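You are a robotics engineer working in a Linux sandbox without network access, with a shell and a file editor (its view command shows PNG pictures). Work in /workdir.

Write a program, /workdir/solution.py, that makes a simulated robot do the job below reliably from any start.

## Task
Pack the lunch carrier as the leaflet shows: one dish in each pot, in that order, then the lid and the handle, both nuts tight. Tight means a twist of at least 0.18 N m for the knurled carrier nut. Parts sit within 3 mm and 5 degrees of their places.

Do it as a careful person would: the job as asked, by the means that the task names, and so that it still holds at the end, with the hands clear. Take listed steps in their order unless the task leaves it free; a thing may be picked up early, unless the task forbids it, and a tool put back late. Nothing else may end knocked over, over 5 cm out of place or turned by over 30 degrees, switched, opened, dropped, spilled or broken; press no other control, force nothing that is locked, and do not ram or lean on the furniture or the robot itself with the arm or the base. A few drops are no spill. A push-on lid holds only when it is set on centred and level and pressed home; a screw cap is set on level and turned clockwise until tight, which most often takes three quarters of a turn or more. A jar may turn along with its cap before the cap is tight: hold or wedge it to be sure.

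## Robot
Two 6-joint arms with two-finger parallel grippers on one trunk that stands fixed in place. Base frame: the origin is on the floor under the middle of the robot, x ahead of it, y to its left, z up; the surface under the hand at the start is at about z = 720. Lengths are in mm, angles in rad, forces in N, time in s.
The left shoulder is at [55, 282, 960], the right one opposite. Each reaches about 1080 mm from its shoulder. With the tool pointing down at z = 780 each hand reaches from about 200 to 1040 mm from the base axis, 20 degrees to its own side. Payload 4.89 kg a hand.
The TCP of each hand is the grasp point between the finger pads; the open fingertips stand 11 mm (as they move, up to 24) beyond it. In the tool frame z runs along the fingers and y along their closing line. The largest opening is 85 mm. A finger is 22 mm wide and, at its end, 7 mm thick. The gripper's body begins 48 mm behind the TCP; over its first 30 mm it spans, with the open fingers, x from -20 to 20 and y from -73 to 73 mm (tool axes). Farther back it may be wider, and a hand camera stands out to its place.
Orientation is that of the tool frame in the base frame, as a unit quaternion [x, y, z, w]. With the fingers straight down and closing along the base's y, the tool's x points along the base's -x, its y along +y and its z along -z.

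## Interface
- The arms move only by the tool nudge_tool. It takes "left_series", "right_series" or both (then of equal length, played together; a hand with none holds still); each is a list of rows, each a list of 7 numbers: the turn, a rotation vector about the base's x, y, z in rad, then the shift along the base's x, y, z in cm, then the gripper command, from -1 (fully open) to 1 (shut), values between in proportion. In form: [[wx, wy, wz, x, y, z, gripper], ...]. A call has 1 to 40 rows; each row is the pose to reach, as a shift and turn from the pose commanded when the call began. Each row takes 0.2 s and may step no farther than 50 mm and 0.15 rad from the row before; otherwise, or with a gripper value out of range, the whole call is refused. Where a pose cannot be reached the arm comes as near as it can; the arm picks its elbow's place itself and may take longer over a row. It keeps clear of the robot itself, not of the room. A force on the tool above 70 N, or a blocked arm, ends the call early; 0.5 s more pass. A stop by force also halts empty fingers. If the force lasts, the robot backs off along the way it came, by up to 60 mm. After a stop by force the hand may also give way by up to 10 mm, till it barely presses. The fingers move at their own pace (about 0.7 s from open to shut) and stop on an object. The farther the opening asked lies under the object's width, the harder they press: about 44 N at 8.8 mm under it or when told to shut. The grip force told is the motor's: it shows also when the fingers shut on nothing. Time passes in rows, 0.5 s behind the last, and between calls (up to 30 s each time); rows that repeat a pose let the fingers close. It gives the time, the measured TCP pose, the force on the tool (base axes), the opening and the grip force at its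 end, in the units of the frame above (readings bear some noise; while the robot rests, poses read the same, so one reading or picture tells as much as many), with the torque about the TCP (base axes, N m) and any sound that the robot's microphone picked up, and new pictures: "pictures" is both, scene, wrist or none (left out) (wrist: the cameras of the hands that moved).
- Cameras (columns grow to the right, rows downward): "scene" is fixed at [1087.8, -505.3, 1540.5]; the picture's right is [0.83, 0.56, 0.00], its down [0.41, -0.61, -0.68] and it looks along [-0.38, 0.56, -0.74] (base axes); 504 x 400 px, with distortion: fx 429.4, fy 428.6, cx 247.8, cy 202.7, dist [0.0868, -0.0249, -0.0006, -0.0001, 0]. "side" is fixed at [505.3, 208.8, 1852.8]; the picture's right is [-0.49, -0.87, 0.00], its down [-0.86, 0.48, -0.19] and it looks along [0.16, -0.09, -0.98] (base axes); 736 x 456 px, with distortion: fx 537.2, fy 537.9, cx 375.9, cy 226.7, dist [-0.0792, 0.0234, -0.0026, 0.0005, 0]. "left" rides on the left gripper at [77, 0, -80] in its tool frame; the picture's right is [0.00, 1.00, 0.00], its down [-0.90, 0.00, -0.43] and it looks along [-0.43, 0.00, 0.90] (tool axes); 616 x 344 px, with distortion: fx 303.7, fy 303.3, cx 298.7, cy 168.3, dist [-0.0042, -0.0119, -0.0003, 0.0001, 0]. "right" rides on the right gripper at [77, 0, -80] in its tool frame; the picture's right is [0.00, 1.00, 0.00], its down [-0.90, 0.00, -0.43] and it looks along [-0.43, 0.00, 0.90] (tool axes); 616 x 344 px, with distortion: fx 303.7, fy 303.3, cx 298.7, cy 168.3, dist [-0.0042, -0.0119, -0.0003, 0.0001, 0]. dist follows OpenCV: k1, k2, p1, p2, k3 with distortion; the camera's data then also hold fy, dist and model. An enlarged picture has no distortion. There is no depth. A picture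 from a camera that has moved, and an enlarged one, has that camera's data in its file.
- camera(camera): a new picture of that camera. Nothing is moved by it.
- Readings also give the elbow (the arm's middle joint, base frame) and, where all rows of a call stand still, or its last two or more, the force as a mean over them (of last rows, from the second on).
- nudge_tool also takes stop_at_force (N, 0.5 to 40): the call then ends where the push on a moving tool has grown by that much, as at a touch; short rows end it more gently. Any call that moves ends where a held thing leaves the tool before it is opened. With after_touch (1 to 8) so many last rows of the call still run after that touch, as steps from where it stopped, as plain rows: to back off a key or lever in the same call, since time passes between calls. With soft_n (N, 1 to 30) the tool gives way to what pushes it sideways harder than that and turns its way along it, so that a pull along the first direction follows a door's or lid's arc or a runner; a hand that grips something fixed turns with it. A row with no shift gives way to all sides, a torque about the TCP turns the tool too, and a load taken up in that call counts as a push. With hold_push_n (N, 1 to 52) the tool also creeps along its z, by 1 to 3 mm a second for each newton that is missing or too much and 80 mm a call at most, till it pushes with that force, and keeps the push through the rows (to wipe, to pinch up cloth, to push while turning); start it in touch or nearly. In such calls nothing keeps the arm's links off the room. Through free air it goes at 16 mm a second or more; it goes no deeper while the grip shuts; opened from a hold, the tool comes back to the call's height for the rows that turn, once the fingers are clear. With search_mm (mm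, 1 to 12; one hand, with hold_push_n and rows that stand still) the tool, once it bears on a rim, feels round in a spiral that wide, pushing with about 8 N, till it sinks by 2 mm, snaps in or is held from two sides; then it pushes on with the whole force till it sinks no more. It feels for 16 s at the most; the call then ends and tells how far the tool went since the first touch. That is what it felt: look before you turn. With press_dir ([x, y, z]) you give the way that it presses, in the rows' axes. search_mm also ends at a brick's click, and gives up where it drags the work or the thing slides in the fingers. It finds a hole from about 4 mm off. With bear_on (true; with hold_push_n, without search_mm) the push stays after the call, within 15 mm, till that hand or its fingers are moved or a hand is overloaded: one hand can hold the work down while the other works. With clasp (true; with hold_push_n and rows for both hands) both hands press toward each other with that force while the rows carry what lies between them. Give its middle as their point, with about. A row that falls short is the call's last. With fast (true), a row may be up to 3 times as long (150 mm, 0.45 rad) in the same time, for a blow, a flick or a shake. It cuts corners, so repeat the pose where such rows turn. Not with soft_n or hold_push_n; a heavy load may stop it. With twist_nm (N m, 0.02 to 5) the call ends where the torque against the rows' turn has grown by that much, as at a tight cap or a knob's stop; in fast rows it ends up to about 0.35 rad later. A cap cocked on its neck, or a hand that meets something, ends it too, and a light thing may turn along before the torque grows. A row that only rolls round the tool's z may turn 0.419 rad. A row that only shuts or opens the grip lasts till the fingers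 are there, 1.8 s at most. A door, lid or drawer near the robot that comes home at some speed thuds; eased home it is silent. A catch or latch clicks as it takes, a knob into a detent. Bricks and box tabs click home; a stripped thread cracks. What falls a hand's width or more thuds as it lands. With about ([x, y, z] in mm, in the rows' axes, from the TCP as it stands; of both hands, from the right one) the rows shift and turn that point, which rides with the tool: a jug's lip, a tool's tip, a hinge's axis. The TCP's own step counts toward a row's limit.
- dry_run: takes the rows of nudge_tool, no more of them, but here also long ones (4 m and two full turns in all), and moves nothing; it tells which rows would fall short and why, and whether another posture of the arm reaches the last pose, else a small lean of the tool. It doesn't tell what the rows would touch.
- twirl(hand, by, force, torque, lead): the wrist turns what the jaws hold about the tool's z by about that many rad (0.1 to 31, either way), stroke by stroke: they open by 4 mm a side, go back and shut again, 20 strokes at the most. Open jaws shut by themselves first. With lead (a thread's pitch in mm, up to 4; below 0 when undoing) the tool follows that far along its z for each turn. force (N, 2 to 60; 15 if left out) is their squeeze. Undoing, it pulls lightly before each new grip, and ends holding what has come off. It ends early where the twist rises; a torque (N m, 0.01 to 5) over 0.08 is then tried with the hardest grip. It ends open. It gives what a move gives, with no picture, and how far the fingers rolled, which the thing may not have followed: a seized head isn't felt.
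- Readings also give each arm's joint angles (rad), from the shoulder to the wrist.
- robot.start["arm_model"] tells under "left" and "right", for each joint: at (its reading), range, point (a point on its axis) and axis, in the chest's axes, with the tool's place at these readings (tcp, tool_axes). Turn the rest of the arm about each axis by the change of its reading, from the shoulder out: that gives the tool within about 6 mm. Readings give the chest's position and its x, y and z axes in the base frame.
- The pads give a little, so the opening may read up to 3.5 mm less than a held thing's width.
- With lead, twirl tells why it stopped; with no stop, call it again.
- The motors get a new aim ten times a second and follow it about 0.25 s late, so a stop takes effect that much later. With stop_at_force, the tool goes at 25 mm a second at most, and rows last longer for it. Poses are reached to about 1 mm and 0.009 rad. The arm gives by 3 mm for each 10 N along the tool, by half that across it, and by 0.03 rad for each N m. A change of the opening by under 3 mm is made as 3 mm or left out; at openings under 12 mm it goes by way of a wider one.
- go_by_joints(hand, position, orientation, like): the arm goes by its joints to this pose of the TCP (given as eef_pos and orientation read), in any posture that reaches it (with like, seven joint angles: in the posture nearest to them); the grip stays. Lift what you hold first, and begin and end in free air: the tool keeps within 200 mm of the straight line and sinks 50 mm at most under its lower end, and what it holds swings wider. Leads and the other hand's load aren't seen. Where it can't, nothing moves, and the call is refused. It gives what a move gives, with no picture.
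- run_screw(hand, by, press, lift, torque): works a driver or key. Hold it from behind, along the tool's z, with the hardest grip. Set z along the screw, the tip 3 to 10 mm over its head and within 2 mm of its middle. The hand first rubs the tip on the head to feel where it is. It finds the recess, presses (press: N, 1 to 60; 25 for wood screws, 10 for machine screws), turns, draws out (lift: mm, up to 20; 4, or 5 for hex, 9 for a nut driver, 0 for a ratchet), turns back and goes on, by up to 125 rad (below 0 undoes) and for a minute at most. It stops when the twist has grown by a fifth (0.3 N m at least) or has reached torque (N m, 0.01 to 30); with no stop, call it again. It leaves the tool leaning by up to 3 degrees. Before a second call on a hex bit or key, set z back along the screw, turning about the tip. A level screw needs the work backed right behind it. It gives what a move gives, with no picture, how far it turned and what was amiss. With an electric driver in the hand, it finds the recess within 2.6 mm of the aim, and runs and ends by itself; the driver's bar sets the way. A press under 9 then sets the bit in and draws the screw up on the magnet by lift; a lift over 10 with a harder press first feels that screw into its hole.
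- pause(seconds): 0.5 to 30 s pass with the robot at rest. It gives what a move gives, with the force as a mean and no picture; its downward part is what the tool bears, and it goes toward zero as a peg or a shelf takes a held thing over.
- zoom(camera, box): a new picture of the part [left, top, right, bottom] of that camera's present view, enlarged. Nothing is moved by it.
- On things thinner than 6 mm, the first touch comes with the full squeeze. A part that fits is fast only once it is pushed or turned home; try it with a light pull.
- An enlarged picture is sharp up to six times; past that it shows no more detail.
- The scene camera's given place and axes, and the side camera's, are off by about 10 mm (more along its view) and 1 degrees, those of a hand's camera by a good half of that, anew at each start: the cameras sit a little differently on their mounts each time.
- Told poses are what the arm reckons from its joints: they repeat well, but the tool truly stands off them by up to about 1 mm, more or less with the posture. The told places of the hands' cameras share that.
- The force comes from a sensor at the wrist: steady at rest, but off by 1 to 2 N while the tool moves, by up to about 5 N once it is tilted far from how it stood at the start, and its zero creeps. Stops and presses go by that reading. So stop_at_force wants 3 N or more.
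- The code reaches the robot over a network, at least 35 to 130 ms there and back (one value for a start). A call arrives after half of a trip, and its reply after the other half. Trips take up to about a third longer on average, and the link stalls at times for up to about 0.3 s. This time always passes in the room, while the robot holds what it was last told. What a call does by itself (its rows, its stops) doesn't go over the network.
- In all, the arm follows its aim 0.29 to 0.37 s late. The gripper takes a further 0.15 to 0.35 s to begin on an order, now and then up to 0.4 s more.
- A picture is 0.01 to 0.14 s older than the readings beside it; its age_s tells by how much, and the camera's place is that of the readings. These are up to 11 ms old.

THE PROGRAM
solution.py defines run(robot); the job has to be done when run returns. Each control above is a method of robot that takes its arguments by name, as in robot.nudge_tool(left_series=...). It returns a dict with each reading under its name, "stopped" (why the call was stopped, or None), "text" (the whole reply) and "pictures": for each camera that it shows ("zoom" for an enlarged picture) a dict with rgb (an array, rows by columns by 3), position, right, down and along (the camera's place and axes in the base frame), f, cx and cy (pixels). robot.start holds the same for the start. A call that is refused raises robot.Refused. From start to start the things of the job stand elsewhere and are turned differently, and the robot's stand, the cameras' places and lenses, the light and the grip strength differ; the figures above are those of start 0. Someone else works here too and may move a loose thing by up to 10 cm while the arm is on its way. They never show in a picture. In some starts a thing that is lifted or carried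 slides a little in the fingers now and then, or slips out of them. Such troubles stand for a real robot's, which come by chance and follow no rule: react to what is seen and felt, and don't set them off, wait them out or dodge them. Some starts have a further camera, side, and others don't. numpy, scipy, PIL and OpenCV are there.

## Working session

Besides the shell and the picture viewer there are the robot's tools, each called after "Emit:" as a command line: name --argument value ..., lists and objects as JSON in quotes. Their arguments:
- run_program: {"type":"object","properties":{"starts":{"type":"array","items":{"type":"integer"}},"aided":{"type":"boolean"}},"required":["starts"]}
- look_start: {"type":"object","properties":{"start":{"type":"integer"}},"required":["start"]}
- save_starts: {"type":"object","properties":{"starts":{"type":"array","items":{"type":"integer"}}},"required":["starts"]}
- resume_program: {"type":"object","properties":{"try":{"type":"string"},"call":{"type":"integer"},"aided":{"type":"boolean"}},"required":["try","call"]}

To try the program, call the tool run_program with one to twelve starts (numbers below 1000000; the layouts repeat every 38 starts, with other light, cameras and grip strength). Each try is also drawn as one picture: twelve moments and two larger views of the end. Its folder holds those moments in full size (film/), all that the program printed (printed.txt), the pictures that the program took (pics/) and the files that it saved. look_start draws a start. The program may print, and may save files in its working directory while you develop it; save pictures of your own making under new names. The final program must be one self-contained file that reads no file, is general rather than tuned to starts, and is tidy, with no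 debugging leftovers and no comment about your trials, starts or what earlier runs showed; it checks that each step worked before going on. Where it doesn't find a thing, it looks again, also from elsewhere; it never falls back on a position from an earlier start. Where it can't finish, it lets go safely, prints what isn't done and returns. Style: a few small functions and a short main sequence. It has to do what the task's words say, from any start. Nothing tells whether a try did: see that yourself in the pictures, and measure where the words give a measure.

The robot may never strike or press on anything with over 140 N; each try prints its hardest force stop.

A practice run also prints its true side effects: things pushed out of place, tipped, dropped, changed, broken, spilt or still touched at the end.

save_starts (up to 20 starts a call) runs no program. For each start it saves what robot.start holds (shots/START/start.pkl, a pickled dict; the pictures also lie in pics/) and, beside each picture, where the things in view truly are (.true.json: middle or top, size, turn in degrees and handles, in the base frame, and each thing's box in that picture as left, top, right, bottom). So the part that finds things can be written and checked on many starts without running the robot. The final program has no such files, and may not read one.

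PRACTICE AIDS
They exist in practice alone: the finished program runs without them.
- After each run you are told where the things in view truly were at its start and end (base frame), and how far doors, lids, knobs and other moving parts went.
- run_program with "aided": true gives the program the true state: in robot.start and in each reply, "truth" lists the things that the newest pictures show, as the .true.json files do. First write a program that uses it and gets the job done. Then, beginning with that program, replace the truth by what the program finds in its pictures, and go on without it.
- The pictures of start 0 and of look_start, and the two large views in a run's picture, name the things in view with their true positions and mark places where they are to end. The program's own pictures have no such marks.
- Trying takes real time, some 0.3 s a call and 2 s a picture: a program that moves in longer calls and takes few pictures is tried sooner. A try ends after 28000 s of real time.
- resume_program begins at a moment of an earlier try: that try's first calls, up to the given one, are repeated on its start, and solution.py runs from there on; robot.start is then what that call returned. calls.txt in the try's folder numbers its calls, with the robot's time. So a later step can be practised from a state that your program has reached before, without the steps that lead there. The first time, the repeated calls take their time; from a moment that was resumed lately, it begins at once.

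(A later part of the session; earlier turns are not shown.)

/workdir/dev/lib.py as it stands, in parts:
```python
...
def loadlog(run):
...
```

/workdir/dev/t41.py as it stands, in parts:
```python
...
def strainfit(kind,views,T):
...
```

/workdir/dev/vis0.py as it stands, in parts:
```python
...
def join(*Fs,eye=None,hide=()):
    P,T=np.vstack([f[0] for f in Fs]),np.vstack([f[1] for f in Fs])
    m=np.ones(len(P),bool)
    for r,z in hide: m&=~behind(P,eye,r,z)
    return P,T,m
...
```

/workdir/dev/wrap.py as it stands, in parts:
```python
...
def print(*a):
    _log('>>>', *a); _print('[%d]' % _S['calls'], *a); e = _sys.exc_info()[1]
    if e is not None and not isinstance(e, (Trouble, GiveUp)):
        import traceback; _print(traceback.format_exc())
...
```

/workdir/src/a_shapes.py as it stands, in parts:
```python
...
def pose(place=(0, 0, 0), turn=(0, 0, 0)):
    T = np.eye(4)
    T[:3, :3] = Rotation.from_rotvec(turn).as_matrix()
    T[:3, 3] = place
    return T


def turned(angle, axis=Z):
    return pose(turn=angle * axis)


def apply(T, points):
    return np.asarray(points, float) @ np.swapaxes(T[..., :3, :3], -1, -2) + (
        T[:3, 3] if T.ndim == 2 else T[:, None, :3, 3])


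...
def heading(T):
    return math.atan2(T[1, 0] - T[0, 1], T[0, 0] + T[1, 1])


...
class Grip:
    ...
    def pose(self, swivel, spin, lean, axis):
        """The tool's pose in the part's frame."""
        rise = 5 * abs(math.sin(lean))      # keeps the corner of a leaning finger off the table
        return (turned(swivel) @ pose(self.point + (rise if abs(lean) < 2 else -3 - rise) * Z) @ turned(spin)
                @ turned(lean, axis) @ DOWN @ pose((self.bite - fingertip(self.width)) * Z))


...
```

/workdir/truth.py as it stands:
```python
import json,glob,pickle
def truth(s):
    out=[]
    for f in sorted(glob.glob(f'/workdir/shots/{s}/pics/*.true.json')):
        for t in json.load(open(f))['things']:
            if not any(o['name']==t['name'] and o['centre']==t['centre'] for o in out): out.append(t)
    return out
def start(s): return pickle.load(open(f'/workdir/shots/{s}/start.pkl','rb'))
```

```bash
cd /workdir && cat > dev/t76.py <<'EOF'
from lib import *
from t41 import strainfit
for run,kind in (('047_start279','corn cake'),('047_start292','pork patty'),('047_start278','pork patty'),('047_start300','pork patty'),('047_start289','flan'),('047_start292','flan')):
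    es=[e for e in loadlog(run) if e['kind']==kind and e['tag']=='rec' and len(e['views'])==2 and e['T'][2,3]<745]
    T0=es[1]['T']; out=[]
    for e in es[1::2]+es[2:3]:
        T=pose((*(apply(e['T'],e['K'].middle)-apply(T0,e['K'].middle))[:2],0))@T0@turned(-heading(T0))
        p,ev,a,q=strainfit(e['K'],e['get'](),T); out.append('%d[%.1f %.1f @%.0f q%.2f]'%(e['n'],*ev,a,q))
    print(run,kind,' '.join(out))
EOF
PYTHONPATH=dev:$PYTHONPATH python dev/t76.py; grep -h "left the tool" runs/04[567]*/log.txt | awk '{w=$0; sub(/.*\] \[[^]]*\] /,"",w); print w}' | sort -n | uniq -c | tr '\n' ';'
```

```text
047_start279 corn cake 154[-0.3 -0.1 @178 q0.93] 190[-3.3 -0.2 @90 q0.90] 226[-4.5 -3.0 @145 q0.93] 262[-4.5 -3.1 @146 q0.79] 287[-4.4 -3.0 @143 q0.96] 312[-4.5 -3.1 @143 q0.92] 335[-4.5 -3.0 @143 q0.93] 372[-4.6 -3.2 @134 q0.94] 395[-4.6 -3.1 @135 q0.99] 418[-4.6 -3.2 @134 q0.95] 455[-4.6 -3.2 @134 q0.95] 492[-4.6 -3.2 @134 q0.84] 182[-3.4 -0.3 @90 q0.88]
047_start292 pork patty 233[-0.3 0.0 @50 q1.00] 272[-4.9 -0.1 @90 q0.99] 297[-4.9 -0.2 @90 q0.99] 315[-4.9 -0.1 @90 q0.99] 333[-4.9 -0.1 @90 q0.99] 358[-4.9 -0.1 @90 q0.99] 264[-5.0 -0.2 @90 q0.99]
047_start278 pork patty 247[-0.4 0.2 @46 q0.97] 284[-0.4 0.2 @45 q0.99] 320[-3.4 -0.4 @151 q0.98] 356[-3.5 -0.5 @150 q0.99] 276[-0.5 0.1 @43 q0.99]
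047_start300 pork patty 230[-0.3 0.1 @66 q0.97] 269[-0.3 0.2 @69 q0.99] 308[-0.5 -0.1 @78 q0.94] 347[-0.3 0.4 @65 q0.98] 386[-0.3 0.2 @70 q0.97] 425[-0.3 0.2 @62 q0.96] 261[-0.4 0.2 @71 q0.99]
047_start289 flan 460[-0.1 0.3 @151 q0.95] 497[-1.9 -0.0 @95 q0.94] 489[-1.9 0.0 @95 q0.96]
047_start292 flan 525[0.1 0.3 @151 q0.98] 564[-1.6 0.1 @96 q0.98] 556[-1.6 0.1 @96 q0.98]
      3 0.0 ['heard: thud'];      3 0.0 [];      1 21.1 ['heard: thud'];      1 23.0 ['heard: thud'];      1 23.1 ['heard: thud', 'stops so far: 3'];      1 23.1 [];      1 47.2 [];      1 47.6 [];      1 47.7 [];      2 48.0 [];      1 48.2 [];      1 48.4 ['heard: thud'];      3 48.4 [];      2 48.5 [];      1 48.7 [];      4 48.8 [];      1 48.9 ['stops so far: 3'];      2 48.9 [];      3 49.0 [];      1 49.2 [];      1 49.7 [];      1 49.8 [];      2 49.9 [];      1 50.0 [];      1 50.1 [];      1 50.2 [];     10 50.4 [];      1 50.5 [];      1 50.7 [];      2 50.8 [];      1 50.9 [];      1 51.1 [];      3 51.2 [];      1 51.3 [];      1 52.0 [];      3 52.8 [];      1 53.1 [];      1 53.2 [];      1 57.7 [];      2 57.8 [];      1 60.5 [];      1 60.8 [];      1 61.2 [];
```

```bash
cd /workdir && grep -h "DENTS" runs/046*/log.txt | cut -c18- | sort -k3,4 -s; cat runs/037*/printed.txt | cut -c1-260; cat runs/044*/printed.txt | cut -c1-260; cat runs/039*/printed.txt runs/040*/printed.txt | cut -c1-260
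```

```text
>>> DENTS corn cake 2.06@49.3 1.88@49.6 2.00@49.3 2.22@49.6
>>> DENTS corn cake 1.14@50.1 2.40@49.2 2.10@48.9 2.00@49.2
>>> DENTS corn cake 2.30@49.9 2.12@49.9 1.74@49.7 1.80@49.9
>>> DENTS corn cake 2.68@49.2 2.36@49.6 2.66@49.6 2.52@49.6
>>> DENTS corn cake 2.62@50.0 2.56@50.0 0.92@50.4 2.86@49.3
>>> DENTS corn cake 2.08@50.0 1.86@50.0 1.78@49.6 1.44@50.0
>>> DENTS corn cake 2.70@49.6 2.68@49.2 2.36@49.6 2.16@49.6
>>> DENTS corn cake 1.32@50.1 1.98@49.2 2.18@49.2 2.58@48.3
>>> DENTS corn cake 0.34@49.7 2.92@48.9 0.08@50.7 1.50@49.7
>>> DENTS corn cake 0.10@49.6 3.08@48.1 0.06@50.0 0.06@49.6
>>> DENTS corn cake 1.72@49.9 2.10@49.5 1.84@49.5 2.04@49.1
>>> DENTS corn cake 1.88@49.2 0.78@49.5 2.02@49.5 1.48@49.5
>>> DENTS flan 1.46@48.7 1.56@48.5 1.90@48.0 1.84@48.0
>>> DENTS flan 1.60@48.0 1.90@48.0 1.76@48.0 1.56@48.0
>>> DENTS flan 1.80@48.4 2.70@47.6 2.24@48.8 2.64@48.0
>>> DENTS flan 1.94@47.7 1.40@48.3 1.84@48.0 1.82@47.7
>>> DENTS flan 1.96@47.7 1.14@48.0 1.78@47.1 2.10@46.8
 >>> DENTS flan 1.98@48.0 1.80@48.9 1.72@48.4 1.96@48.0
 >>> DENTS flan 2.28@48.0 2.92@47.1 2.86@46.8 skip
>>> DENTS flan 2.38@47.9 0.80@48.5 1.20@48.5 0.16@47.2
>>> DENTS flan 2.50@48.0 2.10@48.4 2.34@47.6 1.90@48.4
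>>> DENTS flan 2.56@47.9 2.42@47.9 2.24@47.9 2.42@47.5
>>> DENTS flan 2.60@47.1 2.84@47.1 2.02@48.1 1.84@48.1
>>> DENTS flan 2.68@46.8 2.80@47.3 1.36@48.4 2.60@47.3
[13] corn cake [ 685.89 -342.17  732.18] tilt 2.580956827951785e-08 zero 0.6 stretch 518.4263946191033
[40] wedge 53 52.8 16.5:1.2/0.0 15.0:1.0/0.0 13.5:1.0/0.1 12.0:0.8/0.2 10.5:1.1/0.0 9.0:0.7/0.3 7.5:1.2/0.4 6.0:1.4/0.9 4.5:1.4/1.0 3.0:1.8/0.9 1.5:1.7/0.8 0.0:2.3/1.6
[43]    dent 0.1 [ 684.97 -342.66  732.18]
[62] wedge 51 51.6 16.5:0.1/0.0 15.0:0.5/0.1 13.5:0.7/0.1 12.0:0.8/0.2 10.5:0.9/0.4 9.0:2.3/1.1 7.5:3.6/1.5 6.0:7.1/2.5
[65]    dent -0.1 [ 683.55 -341.38  732.18]
[80] wedge 49.6 50.1 16.5:-0.7/0.1 15.0:-0.1/0.2 13.5:0.1/0.1 12.0:0.9/0.3 10.5:2.5/0.8 9.0:5.1/1.9
[83]    dent 0.2 [ 682.59 -342.01  732.18]
[96] flan [ 745.8  -432.59  733.98] tilt 1.4901161193847656e-08 zero 0.5 stretch 574.7432473656365
[335] steps 7.5/2.9! 7.5/3.2! 8.1/3.0! 7.1/1.1! 8.6/2.3 8.9/2.1 8.3/1.9 6.5/0.8!
[335] one 6.0/2.0 6.0/2.3 6.3/2.1 6.5/1.4 6.5/1.0! 7.7/1.6 7.1/1.2 8.6/1.8
[335] near 7.2/3.1 8.4/4.1 8.7/3.8 6.2/0.8! 7.4/1.6 8.6/2.0 8.6/1.8 7.1/1.2
[335] two 7.5/3.0 6.3/2.2 6.3/1.0!(2.2) 8.3/1.9 6.5/0.6! 7.1/1.0 7.1/1.3 7.1/0.8
[335] W 51.8
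[335] END 566 s
[13] corn cake [ 685.81 -342.08  732.03] tilt 1.4901161193847656e-08 zero 0.5 stretch 518.2268594299984
[110] steps 7.1/2.1 6.5/3.0 6.5/1.4!3(0.8) 6.9/1.8 7.2/2.0 7.5/2.5 7.1/2.5!2!3(0.7) 5.9/1.5!2!3(1.1)
[110] two 6.5/1.9!2(1.2) 7.1/2.7 6.0/1.8!2 7.5/2.5 6.9/2.2 6.3/0.8!2(2.5) 6.1/1.1!2(1.7)
[110] W 48.0
[122] flan [ 746.79 -432.47  734.28] tilt 1.4901161193847656e-08 zero 0.6 stretch 575.8734069350336
[196] steps 5.7/0.8!3(1.3) 6.3/1.2!2!3(1.9) 7.4/2.9!2 6.2/1.6!2!3(0.9) 5.9/1.6!3(1.1) 6.0/1.4!2!3(1.1)
[196] one 4.7/1.0(1.1) 5.0/1.6 5.0/1.9 4.7/0.8 4.8/1.3(0.6)
[196] W 46.0
[196] END 412 s
[13] flan [ 745.28 -433.03  733.85] tilt 0.0 zero 0.3 stretch 574.1098593656609
[81] one 6.3/2.5 6.3/2.5 8.4/4.0 6.3/2.5 6.4/2.5
[81] near 6.9/2.6 6.3/1.1!(2.4) 8.7/4.7 6.9/1.4!(1.7) 6.7/1.2!(2.1)
[81] far 6.0/2.2 8.4/4.2 6.3/2.2 5.8/2.4 6.1/1.4(1.4)
[81] W 46.4
[94] corn cake [ 685.77 -342.02  732.  ] tilt 0.0 zero 0.4 stretch 518.0369210847554
[170] one 5.9/1.7 6.5/2.1!(0.8) 8.6/3.2 6.2/1.1!(2.7) 5.9/3.3 6.2/1.8!(1.9)
[170] near 5.9/0.8(1.4) 6.0/1.9!(0.7) 6.2/2.1 7.4/4.8 7.1/3.5
[170] far 6.6/1.7!(1.3) 8.3/3.7 6.5/1.9 5.9/2.8 6.2/2.0
[170] W 47.2
[170] END 367 s
[13] flan [ 745.01 -432.79  734.08] tilt 2.580956827951785e-08 zero 0.5 stretch 574.0694754787487
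[39] flan 4.5 w 48.3 F 1.85 [1.8 1.5] slide [ 0.3 -0.1] dent 0.0 [ 744.69 -433.07]
[65] flan 4.5 w 49.5 F 1.42 [0.7  1.12] slide [0.1 0. ] dent 0.1 [ 744.08 -432.54]
[91] flan 3.5 w 50.7 F 1.00 [0.6  0.75] slide [ 0.6 -0. ] dent 0.1 [ 743.57 -433.07]
[117] flan 3.5 w 49.5 F 1.60 [0.85 1.02] slide [-0.3  0.1] dent 0.1 [ 743.05 -433.92]
[143] flan 2.5 w 50.4 F 1.02 [0.9 0.8] slide [ 0.2 -1.5] dent 0.0 [ 743.45 -433.23]
[171] flan 2.5 w 51.6 F 0.47 [0.5  0.05] slide [-0.1 -3.8] dent 4.6 [ 743.68 -431.27]
[184] corn cake [ 686.4  -341.94  731.31] tilt 0.0 zero -0.2 stretch 518.4196338484666
[210] corn cake 4.5 w 51.6 F 1.05 [1.1  0.95] slide [ 0.2 -0.1] dent 0.2 [ 686.52 -342.23]
[236] corn cake 4.5 w 51.3 F 1.18 [1.4 1. ] slide [-0.2  0.2] dent 0.4 [ 685.93 -342.39]
[252] corn cake 3.5 w 52.5 F 1.10 [0.1] slide [-10.2] dent 0.2 [ 685.63 -342.4 ]
[268] corn cake 3.5 w 52.5 F 1.12 [0.05] slide [-11.4] dent 0.3 [ 685.85 -342.09]
[284] corn cake 2.5 w 53.7 F 0.98 [0.1] slide [-11.7] dent 0.0 [ 686.46 -341.91]
[300] corn cake 2.5 w 53.7 F 0.97 [0.1] slide [-11.7] dent 0.2 [ 686.18 -341.79]
[316] corn cake 1.5 w 54.3 F 1.25 [0.05] slide [-11.9] dent 0.3 [ 685.48 -342.29]
[316] END 527 s
```

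```bash
cd /workdir; ls; wc -l src/*; cat dev/build.py; cat src/d_job.py
```

```text
dev
o31.png
o33.png
o36.png
o38.png
o39.png
o40.png
o41.png
o43.png
o60.png
o61.png
o62.png
o73.png
o75.png
pics
runs
shots
solution.py
src
src_before030
src_before041
src_before046
start0
truth.py
  298 src/a_shapes.py
  281 src/b_sight.py
  174 src/c_hand.py
  442 src/d_job.py
  145 src/e_nuts.py
   24 src/f_main.py
 1364 total
"""build.py [dev [RUN CALL]] : concatenates src into solution.py"""
import sys,glob,pickle,numpy as np
s=''.join(open(f).read() for f in sorted(glob.glob('/workdir/src/*.py')))
if len(sys.argv)>1:
    s+=open('/workdir/dev/wrap.py').read(); res=st=None
    def plain(x):
        if isinstance(x,np.ndarray): return x.tolist()
        if isinstance(x,dict): return {k:plain(v) for k,v in x.items()}
        if isinstance(x,(list,tuple)): return [plain(v) for v in x]
        return x
    if len(sys.argv)>3:
        res=pickle.dumps(plain(pickle.load(open(f'/workdir/runs/{sys.argv[2]}/log.pkl','rb'))['states'][int(sys.argv[3])]))
        s0=pickle.load(open('/workdir/shots/0/start.pkl','rb')); st=pickle.dumps({k:s0[k] for k in('arm_model','chest position')})
    s+=f'_RESUME={res!r}\n_START={st!r}\n'
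    if len(sys.argv)>4: s+=open(sys.argv[4]).read()
open('/workdir/solution.py','w').write(s); compile(s,'solution.py','exec'); print(len(s.split('\n')),'lines')


# ---------------------------------------------------------------- knowing where things are

SURVEY = {'left': (320, 110), 'right': (-440, -270, -90)}       # the y of each survey picture
STEREO = ((-50, -90), (-50, 90)), ((15, -45), (-125, 45))       # pairs of stations about a part


class Table:
    """The two hands and all the parts, with what is known of their places."""

    def __init__(self, robot):
        self.hands = [Hand(robot, side) for side in ('left', 'right')]
        self.frame, self.lid, self.handle = Part(FRAME), Part(LID), Part(HANDLE)
        self.pots, self.nuts = [Part(POT) for _ in DISHES], [Part(NUT), Part(NUT)]
        self.dishes = [Part(kind) for kind in DISHES]
        self.parts = [self.frame, *self.pots, self.lid, self.handle, *self.dishes[::-1], *self.nuts]
        self.flat_places = []

    def others(self, part):
        return [other for other in self.parts if other is not part and other.known]

    def call_on(self, hand):
        """Gets the other hand out of this one's way."""
        for other in self.hands:
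            if other is not hand:
                other.park()

    def survey(self, round):
        views = []
        for hand in self.hands:
            self.call_on(hand)
            for y in SURVEY[hand.side]:
                hand.travel(hand.eased(tool((600 + 70 * round, y - 35 * round * hand.out, 1100), 0, 0.1 + 0.1 * round)))
                views.append(hand.look())
            if hand.wood is None:
                hand.wood = wood_colour([view for view in views if view.hand is hand])
        return views

    def calibrate(self, views):
        """Each hand's camera is checked on a pot or the lid, one that stands near the robot."""
        marks = [(kind, foot) for kind, count in ((POT, 5), (LID, 1))
                 for foot in islice(sightings(kind, views, BOARD), count) if foot[1] < 330]
        for hand in self.hands[::-1]:
            self.call_on(hand)
            marks.sort(key=lambda mark: norm(mark[1][:2] - (550, 250 * hand.out)))
            if not any(hand.calibrate(*mark) for mark in marks[:3]):
                raise Trouble(f'the {hand.side} camera could not be calibrated')

    def stack(self, part):
        """The parts that are on this one's rods."""
        return [other for other in self.parts if other.on is part and other.kind.entry is not None]

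    def mark(self, part):
        """What the part is told by: a loaded frame by its topmost pot, lid or handle."""
        return max((other for other in self.stack(part) if other.kind.eared),
                   key=lambda other: other.local[2, 3], default=part)

    def fit_carrier(self, views, T, free):
        """Fits the frame together with its stack, which has some play and so counts for less."""
        stack = self.stack(self.frame)
        carrier = replace(FRAME, pieces=FRAME.pieces + [replace(piece, T=part.local @ piece.T, weight=0.3)
                                                        for part in stack for piece in part.kind.pieces])
        for view in views:
            view.behind([other for other in self.others(self.frame) if other not in stack])
        T = fit(carrier, views, T, free=free)
        return T, match(carrier, views, T)

    def measure(self, part, views):
        """The part's pose in these views, and how well it matches."""
        mark, guess = self.mark(part), part.T
        T, score = recognise(mark.kind, [view.behind(self.others(mark)) for view in views], mark.T,
                             0.8 if mark.kind is POT else 0.85)
        if mark is part:
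            return T, score
        T = pose((*T[:2, 3], guess[2, 3]), heading(nearest_spin(FRAME, T, guess)) * Z)
        return max((self.fit_carrier(views, start, (0, 0, 1, 1, 1, 1))
                    for start in (guess, T, T @ turned(0.05), T @ turned(-0.05))), key=lambda result: result[1])

    def examine(self, part, hand=None, pairs=STEREO):
        """Measures the part from two sides, near where it is thought to be. Gives the views if it is there."""
        x, y, _ = part.middle
        hand = hand or min(self.hands, key=lambda hand: norm(hand.shoulder - part.middle))
        self.call_on(hand)
        tall = part.points[:, 2].max() > 800        # then the hand leans, or its fingers would hide the top
        middle = np.array([min(x, 900) + 25 * tall, min(y, 240), SAFE_HEIGHT + 75.0 * tall])     # clear of the wall
        lean = min((y - middle[1]) / 500, 0.6), -0.25 * tall
        excess = max(hand.stretch(tool(middle + (-50, -90 * hand.out, 0), *lean)) - LONGEST, 0)
        middle[:2] += min(excess, 60) * unit(hand.shoulder[:2] - middle[:2])
        for pair in pairs:
            views = []
            stations = [tool(middle + (*step, 0), *lean) for step in pair]
            for station in sorted(stations, key=lambda T: distance(T, hand.T)):
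                hand.travel(hand.eased(station))
                views.append(hand.look(np.vstack([part.points, self.mark(part).points]), 22))
            T, score = self.measure(part, views)
            twins = [other for other in self.others(part) if other.kind is part.kind and distance(other.T, T) < 15]
            if score > GOOD_MATCH and plausible(part.kind, views, T) and not twins:
                part.T = nearest_spin(part.kind, T, part.T)
                return views
        return None

    def spot(self, part, views):
        """Examines the likeliest places in the survey till the part is found."""
        mark = self.mark(part)
        rise = 0 if mark is part else mark.local[2, 3]
        taken = [other.middle[:2] for other in self.others(part) if other.on is not part]
        feet = sightings(mark.kind, views, BOARD + rise)
        for foot in islice((foot for foot in feet if all(norm(foot[:2] - t) > 30 for t in taken)), 5):
            part.on, part.local = None, pose(foot - rise * Z)
            with suppress(Trouble):
                if self.examine(part, pairs=STEREO[:1]):
                    return True
        part.local = None
        return False

    def find(self, parts, views=None):
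        for round in range(3):
            views = views or self.survey(round)
            parts, views = [part for part in parts if not self.spot(part, views)], None
            if not parts:
                return
        raise GiveUp(f'the {parts[0].kind.name} is not to be found')

    def see(self, part, hand=None):
        """Measures the part anew. If it has gone it is looked for, and the step in hand starts over."""
        views = self.examine(part, hand)
        if not views:
            if part.seat is not None:
                part.on, part.local = None, self.frame.T @ part.seat
            if part.seat is None or not self.examine(part, pairs=STEREO[:1]):
                self.find([part])
            raise Trouble(f'the {part.kind.name} was not where it had been')
        return views

    def take_stock(self):
        views = self.survey(0)
        self.calibrate(views)
        self.hands[0].wall = table_end(views[0])
        self.find(self.parts, views)
        self.pots.sort(key=lambda pot: distance(pot.T, self.frame.T))
        self.nuts.sort(key=lambda nut: nut.T[1, 3])
        feet = [part.T[:3, 3] for part in self.parts
                if part.kind not in DISHES and tilt(part.T) < 0.01 and abs(part.T[2, 3] - BOARD) < 4]
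        self.flat_places = feet + [place for ends in combinations(feet, 2) for place in np.linspace(*ends, 7)[1:-1]]


# ---------------------------------------------------------------- moving the parts

APPROACH, LIFT = 70, 40
PINCHES = (0, 1.3), (0, 1.25), (0.4, 1.15), (0.8, 1.05)     # for each try at a dish: mm more squeeze, and the N that do
PEEK = {LID: (-25, 0, 0), HANDLE: (0, 25, 0)}       # tool shifts that bring a rod into sight past the part
NUDGES = (0, 0), (1.1, 0), (-1.1, 0), (0, 1.1), (0, -1.1), (2.2, 0), (-2.2, 0)      # along the tool's x and y


def awkwardness(hand, part, solids, T, grasp, rise):
    """The cost of holding the part at T by this grasp and lifting it; infinite where that cannot be done."""
    at = T @ grasp
    strain = hand.strain(at)
    if strain == math.inf or hand.strain(backed(at, APPROACH)) + hand.strain(raised(at, rise)) == math.inf:
        return math.inf
    points, wrist = gripper(part.grip.loose)[1], hand.wrist(at)
    heights = apply(at, points)[:, 2]
    floor = np.where(points[:, 2] > -30, apply(T, part.kind.points)[:, 2].min() + 1.5, BOARD + 12)
    if (heights < floor).any() or wrist[:, 2].min() < BOARD + 80:
        return math.inf
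    swept = np.vstack([apply(backed(at, length), points) for length in (0, APPROACH / 2, APPROACH)])
    room = min(clearance(solids, swept[swept[:, 2] < SAFE_HEIGHT - 30]), clearance(solids, wrist) - 60,
               hand.wall - 15 - swept[:, 1].max())
    return strain + 8 / room if room > 1 else math.inf


def plan(table, part, goals, rise, daring):
    """The best hand and grasp to bring the part to one of the goals: (hand, grasp, start, goal)."""
    kind, options = part.kind, []
    starts, ends = ([T @ turned(a) for T in poses for a in around(kind.spins)] for poses in ([part.T], goals))
    at_start, at_end = (solids_of([other for other in table.others(part) if other.on is not part
                                   and min(distance(other.T, T) for T in poses) < 380]) for poses in ([part.T], goals))

    # A dish that has been pinched is taken across another way, so that no dent gets deeper.
    worn = 4 * bool(part.pinches) * np.sin(around(kind.spins) - math.pi / 3) ** 2

    def best(poses, solids, lift, extra=0):
        costs = [awkwardness(hand, part, solids, T, grasp, lift) + daring * np.random.random() for T in poses]
        return np.min(np.add(costs, extra)), np.argmin(np.add(costs, extra))

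    for hand in table.hands:
        for swivel, spin, lean, axis in part.grip.ways:
            grasp = part.grip.pose(swivel, spin, lean, axis)
            take, start = best(starts, at_start, LIFT, worn)
            leave, end = best(ends, at_end, rise) if take < math.inf else (math.inf, 0)
            options.append((take + leave + 2 * abs(lean) + 3 * abs(math.sin(swivel)), hand, grasp, starts[start], ends[end]))
    cost, *choice = min(options, key=lambda option: option[0])
    return choice if cost < math.inf else None


def pinch(hand, part, at):
    """Takes a dish no harder than it takes to carry it, as felt just off the table."""
    grip, (deeper, enough) = part.grip, PINCHES[min(part.pinches, len(PINCHES) - 1)]
    part.pinches += 1
    hand.grip(grip.loose)
    hand.go(pose(18 * grip.wedged * part.T[:3, 2]) @ at, step=4, touch=4)
    hand.close_gently(grip.width, grip.squeeze - deeper)
    if grip.wedged:
        hand.go(at, step=1.5, touch=4.5)
    low = hand.T
    hand.go(raised(low, 12), step=4)
    force = hand.mean_force()
    if force < enough:
        if force > EMPTY:
            hand.go(low, step=3, touch=3)
        hand.grip(grip.loose)
        raise Trouble(f'the fingers got no hold on the {part.kind.name}')
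    part.T = hand.T @ inv(low) @ part.T


def take(table, hand, part, grasp, start):
    kind, part.T = part.kind, start
    views = table.see(part, hand)
    if distance(part.T, start) > 8 or norm(rotvec(inv(start) @ part.T)) > 0.25:
        raise Trouble(f'the {kind.name} has shifted')
    room = clearance(solids_of(table.others(part)), apply(part.T @ grasp, gripper(part.grip.wide)[1]))
    hand.grip(part.grip.wide if room > 3 else part.grip.loose)
    hand.travel(backed(part.T @ grasp, APPROACH))
    views.append(hand.look(part.points).behind(table.others(part)))
    T, score = recognise(kind, views, part.T, 0.7)
    T = nearest_spin(kind, T, part.T)
    if score < FAIR_MATCH or distance(T, part.T) > 8 or norm(rotvec(inv(T) @ part.T)) > 0.25:
        raise Trouble(f'the {kind.name} has shifted')
    part.T = part.home = T
    hand.go(backed(T @ grasp, 32))
    if hand.go(T @ grasp, step=3, touch=4) and distance(hand.T, T @ grasp) > 3:
        raise Trouble(f'the fingers met something beside the {kind.name}')
    if kind in DISHES:
        pinch(hand, part, T @ grasp)
    else:
        hand.grip(part.grip.squeeze)
    if not hand.holds(part):
        raise Trouble(f'the fingers missed the {kind.name}')
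    part.rest_on(hand)
    hand.load = part


def pick(table, hand, part, grasp, start):
    take(table, hand, part, grasp, start)
    hand.go(raised(hand.T, LIFT), step=10)


def held_pose(part, view):
    """How the part sits in the fingers."""
    kind, eye = part.kind, view.eye[:3, 3]
    free = 1, 1, kind in (POT, LID), 1, 1, 1
    T = max((fit(kind, [view], start, free=free) for start in (part.T, align(kind, [view], part.T, 24))),
            key=lambda T: match(kind, [view], T))
    if kind.eared:
        T = polish(kind, [view], T, free)
    if match(kind, [view], T, 3 if kind in DISHES else None) < FAIR_MATCH:
        raise Trouble(f'the {kind.name} has slipped')
    if kind not in DISHES:
        return T
    # A squeezed dish looks smaller, so only a clear change of its bearing counts; it stays midway between the fingers.
    slide, across = eye + unit(apply(T, kind.middle) - eye) * norm(part.middle - eye) - part.middle, part.on.T[:3, 1]
    slide -= (slide @ across) * across
    return pose(slide * (norm(slide) > 2.5)) @ part.T


def check_load(table, hand, part):
    """Measures how the part sits in the fingers and where the frame's rods stand, in one picture."""
    view, sideways = hand.look(), (0, 0, 0, 1, 1, 0)
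    part.T = held_pose(part, view)
    T, score = table.fit_carrier([view], table.frame.T, sideways)
    if score < FAIR_MATCH:
        raise Trouble('the frame has shifted')
    view.behind(table.others(table.frame))
    table.frame.T = fit(replace(FRAME, pieces=THREADS), [view], T, (4, 3, 2, 2), sideways)


def hover_height(seat):
    """How far above its seat a part is clear of the rods."""
    return ROD_TOP + 14 - seat[2, 3]


def insert(table, hand, part, seat):
    """Lowers the held part along the rods to its seat, a pose in the frame."""
    frame, kind = table.frame, part.kind
    hover = hover_height(seat) + 32 * (kind is NUT)     # from nearer, a nut would hide its rod

    def aim(lift, nudge=(0, 0)):
        return raised(frame.T @ seat @ inv(part.local), lift) @ pose((*nudge, 0))

    def lift():
        return (inv(frame.T) @ part.T)[2, 3] - seat[2, 3]

    if kind in DISHES:
        free, stages = 36, [(6, 4), (0, 1.5)]
    else:
        meeting = ROD_TOP - seat[2, 3] - kind.entry
        free, stages = meeting + 4, [(meeting - 5, 0.7), (5, 5), (-8, 1.5)]
    # A dish may have sagged in the fingers and touch down early; a nut beside its rod goes too deep.
    lowest, highest = -3.5 if kind is NUT else -math.inf, 8 if kind in DISHES else 2.5
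    for nudge in NUDGES:
        hand.travel(hand.eased(aim(hover) @ pose(PEEK.get(kind, (0, 0, 0)))))
        check_load(table, hand, part)
        hand.go(hand.eased(aim(hover - 4, nudge)))
        hand.go(aim(free, nudge), step=20)
        for height, step in stages:
            if hand.go(aim(height, nudge), step, touch=4):
                break
        if kind is NUT and lift() > highest:
            hand.feel()
        if lowest < lift() < highest:
            return
        if hand.go(raised(hand.T, max(free - lift(), 0)), step=4, touch=7):     # it has caught, and is not to be forced
            return
        hand.go(hand.eased(raised(hand.T, hover - lift())), step=10)
    raise Trouble(f'the {kind.name} does not go home')


def set_down(hand, part, place):
    """Lowers the held part till it stands at this pose, or touches something."""
    goal = place @ inv(part.local)
    hand.travel(raised(goal, LIFT))
    if not hand.go(raised(goal, 8), step=4, touch=4):
        hand.go(raised(goal, -2), step=1.5, touch=3)


def release(hand, onto=None):
    part, hand.load = hand.load, None
    hand.grip(part.grip.loose)
    part.rest_on(onto)
    hand.go(raised(hand.T, 35), step=12)
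    hand.go(hand.aloft(hand.T))
    hand.grip(85)


def let_go(table):
    """Puts back what a hand still holds, and raises the hands."""
    for hand in table.hands:
        part = hand.load
        if part and hand.holds(part):
            set_down(hand, part, part.home)
            release(hand)
        elif part:
            part.on, part.local, hand.load = None, pose((*part.T[:2, 3], BOARD), rotvec(part.home)), None
        if hand.T[2, 3] < SAFE_HEIGHT - 5:
            if hand.force > EMPTY:
                hand.grip(min(hand.width + 8, 85))
            with suppress(Trouble):
                hand.go(backed(hand.T, 25), step=10)
            hand.go(hand.aloft(hand.T))
        hand.grip(85)


def seated(table, part, slack):
    """Whether the part is in its seat. A dish has room in its pot, and is allowed this much slack."""
    seat = table.frame.T @ part.seat
    M = inv(seat) @ part.T
    if part.kind not in DISHES:
        return norm(M[:2, 3]) < 3 and abs(M[2, 3]) < 3 and tilt(M) < 0.14
    x, y, z = part.middle - apply(seat, part.kind.middle)
    if math.hypot(x, y) > 28 or abs(z) > 8 or tilt(M) > 1:
        return False
    part.T = nearest_spin(part.kind, pose((x, y, 0)) @ seat, part.T)    # on the pot's flat floor it stands level
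    return math.hypot(x, y) < slack


def resting(kind, place, lean, bearing):
    T = turned(bearing) @ turned(lean, X)
    return pose(place - apply(T, kind.points)[:, 2].min() * Z) @ T


def free_places(table, part):
    """A few places on the board with room for the part, those that both hands reach first."""
    solids, places = solids_of(table.others(part)), []
    room = np.vstack([part.kind.points @ turned(a)[:3, :3] for a in around(4)])
    for place in sorted(table.flat_places, key=lambda place: max(hand.stretch(tool(place)) for hand in table.hands)):
        if all(norm(place - other) > 70 for other in places) and clearance(solids, place + room) > 10:
            places.append(place)
    return places[:6]


def restage(table, part, daring):
    """Puts the part in a better place: upright if a grasp allows it, or else with its top toward the hands."""
    kind, places, choice = part.kind, free_places(table, part), None
    part.grip = kind.rescue or kind.grip
    for lean in (0, *((0.85, 1.57, 1.7, 1.8) if kind is NUT else ()), tilt(part.T)):
        bearings = (0, -math.pi / 2, -math.pi) if lean else (0, math.pi / 2)[:1 + kind.eared]
        goals = [resting(kind, place, lean, bearing) for place in places for bearing in bearings]
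        choice = choice or goals and plan(table, part, goals, LIFT, daring)
    if not choice:
        raise Trouble(f'no way to grasp the {kind.name}')
    hand, grasp, start, end = choice
    pick(table, hand, part, grasp, start)
    set_down(hand, part, end)
    release(hand)
    return hand


def carry(table, part, daring):
    """Brings the part to its seat, or restages it if no grasp serves both ends."""
    rise = LIFT if part.kind in DISHES else hover_height(part.seat)      # a dish may lean on its way down
    part.grip = part.kind.grip
    choice = plan(table, part, [table.frame.T @ part.seat], rise, daring)
    if not choice:
        return restage(table, part, daring)
    hand, grasp, start, end = choice
    seat = inv(table.frame.T) @ end
    table.see(table.frame, hand)
    pick(table, hand, part, grasp, start)
    insert(table, hand, part, seat)
    release(hand, table.frame)
    part.local = seat
    return hand


def pack(table, part, seat):
    """Works at the part till it is seen in its seat."""
    part.seat, hand, troubles = seat, None, 0
    for attempt in range(12):
        try:
            if attempt:
                let_go(table)
                table.see(table.frame, hand)
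                table.see(part, hand)
            if seated(table, part, 2.5 if attempt < 3 else 5 if attempt < 6 else 28):
                part.rest_on(table.frame)
                part.local = nearest_spin(part.kind, seat, part.local)
                return
            hand = carry(table, part, 0.7 * troubles)
        except Trouble as trouble:
            print(f'Trying again: {trouble}.')
            hand, troubles = None, troubles + 1
    raise GiveUp(f'the {part.kind.name} could not be put in its place')


def stacking_list(table):
    """The leaflet's order: each part with its seat in the frame."""
    for level, (pot, food) in enumerate(zip(table.pots, table.dishes)):
        yield pot, pose((POT_SEAT + level * POT_STEP) * Z)
        yield food, pose((POT_SEAT + level * POT_STEP + POT_FLOOR) * Z)
    yield table.lid, pose(LID_SEAT * Z)
    yield table.handle, pose(HANDLE_SEAT * Z)
```

```bash
cd /workdir; cat src/c_hand.py; cat dev/x17.py
```

```text
# ---------------------------------------------------------------- the arms

SAFE_HEIGHT = BOARD + 255       # here the hand and its load clear everything
LONGEST, MOST_SPIN, MOST_LEAN = 810, 2.35, 1.2
ARM_RADIUS = 68                 # with a margin
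EMPTY = 0.3                     # N: the grip force reads less with nothing between the fingers
FINGER_STEP = 3.2               # about the least that the opening can change by
FINEST = 0.42                   # mm a pixel: pictures are enlarged no further


def attitude(T):
    """The tool's lean from straight down, about x and y, and its spin about the vertical."""
    lean = swing(-Z, T[:3, 2])
    return np.r_[lean[:2], heading(pose(turn=-lean) @ T @ DOWN)]


def tool(place, lean_x=0, lean_y=0, spin=0):
    return pose(place, (lean_x, lean_y, 0)) @ turned(spin) @ DOWN


def backed(T, length):
    return T @ pose(-length * Z)


class Hand:
    def __init__(self, robot, side):
        self.robot, self.side, self.out = robot, side, 1 if side == 'left' else -1
        self.shoulder = np.add(robot.start['chest position'], robot.start['arm_model'][side]['point'][0])
        self.read(robot.start)
        self.opening, self.load, self.wall = 85, None, math.inf
        self.lens = robot.start['pictures'][side]
        self.camera = inv(self.T) @ camera_pose(self.lens)
        self.mount, self.wood = np.eye(4), None     # the camera's error in place, and its colour of wood

    def read(self, reply):
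        place, turn, self.moment, self.width, self.force = (
            reply[f'{self.side}_{name}'] for name in ('eef_pos', 'orientation', 'moment', 'grip_width', 'grip_force'))
        self.T = pose(place, Rotation.from_quat(turn).as_rotvec())

    def wrist(self, T):
        """The wrist's three joints for this pose, from the tool to the forearm."""
        last = T[:3, 3] - 242 * T[:3, 2]
        x, y, _ = last - self.shoulder
        bearing = math.atan2(y, x) + self.out * math.asin(134 / max(math.hypot(x, y), 134))
        across = np.array([-math.sin(bearing), math.cos(bearing), 0])
        middle = last - 100 * unit(np.cross(T[:3, 2], across))
        return np.array([last, middle, middle + self.out * 134 * across])

    def stretch(self, T):
        return norm(self.wrist(T)[2] - self.shoulder)

    def strain(self, T):
        """How awkward this pose is; infinite if it is out of reach or puts the arm into the wall."""
        *lean, spin = attitude(T)
        stretch, room = self.stretch(T), self.wall - self.wrist(T)[:, 1].max() - ARM_RADIUS
        if stretch > LONGEST or room < 0 or abs(spin) > MOST_SPIN or norm(lean) > MOST_LEAN:
            return math.inf
        return (max(stretch - 765, 0) + max(60 - room, 0)) / 25 + 0.3 * abs(spin) + 1.5 * norm(lean)

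    def eased(self, T):
        """The pose, leaning as much as it takes to be in reach."""
        axis = unit(np.cross(T[:3, 3] - self.shoulder, Z))
        leans = [pose(T[:3, 3], lean * axis) @ pose(turn=rotvec(T)) for lean in np.arange(0, 0.9, 0.03)]
        return next((U for U in leans if self.stretch(U) <= LONGEST), leans[-1])

    def play(self, steps, **guard):
        """Runs through these (pose, opening) steps in one call. Tells why it stopped, if it did."""
        rows = [np.r_[rotvec(T @ inv(self.T)), (T - self.T)[:3, 3] / 10,
                      np.clip(1 - (opening - 0.4) / 42.55, -1, 1)].tolist() for T, opening in steps]
        reply = self.robot.nudge_tool(**{self.side + '_series': rows}, **guard)
        self.read(reply)
        self.opening = steps[-1][1]
        return reply['stopped']

    def grip(self, opening):
        if opening != self.opening:
            self.play([(self.T, opening)] * 2)

    def mean_force(self):
        forces = [self.force]
        for _ in range(4):
            self.read(self.robot.pause(seconds=0.5))
            forces.append(self.force)
        return np.mean(forces)

    def close_gently(self, width, gap):
        """Closes from this width by small steps: fingers that come at speed dent soft food."""
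        for opening in np.arange(gap, width + 1, FINGER_STEP)[::-1]:
            self.play([(self.T, opening)] * 5)

    def holds(self, part):
        if part.kind in DISHES:
            return self.force > 2 * EMPTY or self.mean_force() > EMPTY
        return self.force > 4 * EMPTY and abs(self.width - part.grip.width) < 3

    def go(self, goal, step=40, touch=None):
        """Moves straight to the goal, by step mm a row. With touch, tells whether that force ended the move."""
        for _ in range(12):
            here, there = (np.r_[T[:3, 3], attitude(T)] for T in (self.T, goal))
            turn = norm((there - here)[3:5]) + abs(there - here)[5]
            count = math.ceil(max(distance(self.T, goal) / step, turn / 0.14, 1))
            line = np.linspace(here, there, count + 1)[1:21]
            steps = [(tool(p[:3], *p[3:]), self.opening) for p in line]
            stopped = self.play(steps + steps[-1:], **({'stop_at_force': touch} if touch else {}))
            if self.load and not self.holds(self.load):
                raise Trouble(f'the {self.load.kind.name} slipped out of the fingers')
            if stopped and 'left the tool' not in stopped:
                if touch:
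                    return True
                raise Trouble(f'the {self.side} arm was stopped: {stopped}')
            if not stopped and count == len(line):
                break
        if distance(self.T, goal) > 6:
            raise Trouble(f'the {self.side} arm fell short')
        return False

    def feel(self):
        """Presses down lightly and feels round in a spiral, till the held part drops over the rod."""
        self.play([(self.T, self.opening)] * 3, hold_push_n=5, search_mm=5, press_dir=[0, 0, -1])

    def aloft(self, T):
        return self.eased(raised(T, max(SAFE_HEIGHT - T[2, 3], 0)))

    def travel(self, goal):
        """Goes up, across and down."""
        if norm((goal - self.T)[:2, 3]) > 40:
            for T in (self.T, goal):
                if T[2, 3] < SAFE_HEIGHT - 5:
                    self.go(self.aloft(T))
        self.go(goal)

    def park(self):
        home = tool((420, 330 * self.out, SAFE_HEIGHT + 65))
        if distance(self.T, home) > 10:
            self.travel(home)

    def look(self, points=None, margin=12):
        """A picture, enlarged about these points if any are given."""
        size = np.array(self.lens['rgb'].shape[1::-1])
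        middle, share = size / 2, 1
        if points is not None:
            seen = apply(inv(self.T @ self.camera @ self.mount), points)
            scale = self.lens['f'] / np.maximum(seen[:, 2:], 20)
            pixels = seen[:, :2] * scale + (self.lens['cx'], self.lens['cy'])
            low, high = np.clip([pixels.min(axis=0) - margin * scale.mean(), pixels.max(axis=0) + margin * scale.mean()],
                                0, size)
            middle, share = (low + high) / 2, np.clip(max(*(high - low) / size, FINEST * scale.mean()), 1 / 6, 1)
        corner = np.clip(middle - share * size / 2, 0, size - share * size)
        reply = self.robot.zoom(camera=self.side, box=np.r_[corner, corner + share * size].round(2).tolist())
        return View(reply['pictures']['zoom'], self)

    def calibrate(self, kind, foot):
        """Finds how the camera truly sits, from pictures of one part. Tells whether that worked."""
        low = foot + 215 * Z
        stations = [tool(low, spin=spin) for spin in (0, 2, -2)] + [tool(low + 185 * Z)]
        for spin, pitch in ((0, 0.5), (self.out * math.pi / 2, -0.3)):
            aimed = turned(spin) @ turned(pitch, Y) @ DOWN
            stations.append(pose(foot + kind.middle - apply(aimed @ self.camera, (430 - 150 * max(pitch, 0)) * Z)) @ aimed)
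        self.travel(stations[0])
        views = []
        for station in stations:
            self.go(self.eased(station))
            views.append(self.look(foot + circle(78, 20), 25))
        results = []
        for depth in (0, -9, 9, -18, 18):
            self.mount = pose(depth * Z)
            T = best_spin(kind, views[:3], align(kind, views, pose(foot), with_mount=True))
            T = fit(kind, views, T, (14, 11, 9, 6, 5, 4, 3, 2, 2), with_mount=True)
            results.append((match(kind, views, T), self.mount))
        score, mount = max(results, key=lambda result: result[0])
        self.mount = mount if score > 0.7 else np.eye(4)
        return score > 0.7

def strain_of(kind, view, T, across):
    p = np.zeros(4); R = turned(math.atan2(across[1], across[0]) - heading(T))
    def M(p): return pose((p[0], p[1], 0)) @ T @ R @ np.diag([1 + p[2] / kind.grip.width, 1 + p[3] / kind.grip.width, 1, 1])
    res = []
    for d in (0, -2.5, -5, -7.5):
      for dy in (0, 1.5, -1.5):
        p = np.array([*(dy * across[:2]), d, 0.])
        for reach in (8, 5, 4, 3, 2) if kind is not DISHES[3] else (5, 4, 3, 2):
            pts, px, nn, w = trace(kind, M(p), view); off, st = nearest_edges(kind, view, px, nn, reach)
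            tg, w = px + off[:, None] * nn, np.sqrt(w * np.minimum(st / .08, 1))
            p = least_squares(lambda q: w * np.sum((view.project(apply(M(q), pts)) - tg) * nn, 1), p, loss='soft_l1').x
        res.append((match(kind, [view], M(p), 1.2), p))
    return max(res, key=lambda r: r[0])[1]

def _ready(table, part, hand, spin):
    with suppress(Trouble): table.see(part, hand)
    T = part.T @ turned(spin - heading(part.T)); at = T @ part.grip.pose(0, 0, 0, Y)
    hand.grip(part.grip.loose); hand.travel(backed(at, 40)); return T, at
def _fz(hand): return _S['last'][hand.side + '_wrist_force'][2]
def _fine(table, part, hand, spin, gap, hs):
    T, at = _ready(table, part, hand, spin); hand.go(backed(at, 18), step=4); hand.close_gently(part.grip.width, gap)
    hand.robot.pause(seconds=0.5); f0 = _fz(hand); out = []
    for h in hs:
        st = hand.play([(backed(at, h), gap)] * 2); a = (_fz(hand) - f0, hand.force)
        hand.read(hand.robot.pause(seconds=1.0)); out.append('%.1f:%.1f,%.1f/%.1f,%.1f@%.1f%s' % (h, a[0], _fz(hand) - f0, a[1], hand.force, hand.width, '!' if st else ''))
        if _fz(hand) - f0 > 5.5: break
    print('FINE', part.kind.name, gap, 'z %.1f' % T[2, 3], ' '.join(out)); _lift(table, part, hand, T)
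def _lift(table, part, hand, T, tag=''):
    low = hand.T; f1 = hand.mean_force(); hand.go(raised(low, 12), step=4); f = hand.mean_force()
    if f > EMPTY: hand.go(low, step=3, touch=3)
    hand.grip(part.grip.loose); hand.go(backed(hand.T, 50)); v = hand.look(part.points)
    p = strain_of(part.kind, v, T, hand.T[:3, 1]); print('   ', tag, 'table %.2f air %.2f dent %.1f other %.1f' % (f1, f, -p[2], -p[3]))
def _slow(table, part, hand, spin, gap, step, end=0):
    T, at = _ready(table, part, hand, spin); hand.go(backed(at, 18), step=4); hand.close_gently(part.grip.width, gap)
    hand.robot.pause(seconds=0.5); f0 = _fz(hand); hand.go(backed(at, end), step=step); fz = _fz(hand) - f0
    _lift(table, part, hand, T, 'SLOW %s gap %.1f step %.1f end %.1f spin %.1f fz %.1f' % (part.kind.name, gap, step, end, spin, fz))
def _run(robot):
    table = Table(robot); table.take_stock(); hand = table.hands[1]; table.call_on(hand); corn, patty = table.dishes[:2]
    _fine(table, patty, hand, 0, 51.2, np.arange(12, -2.1, -1.5))
    for spin in (0, 0.4, 0.8): _slow(table, patty, hand, spin, 51.2, 0.4)
    _slow(table, patty, hand, 0, 51.2, 1.5, 3)
    for spin in (0.8, 0.4, 0): _slow(table, patty, hand, spin, 51.2, 1.5)
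    withdraw(table)
```

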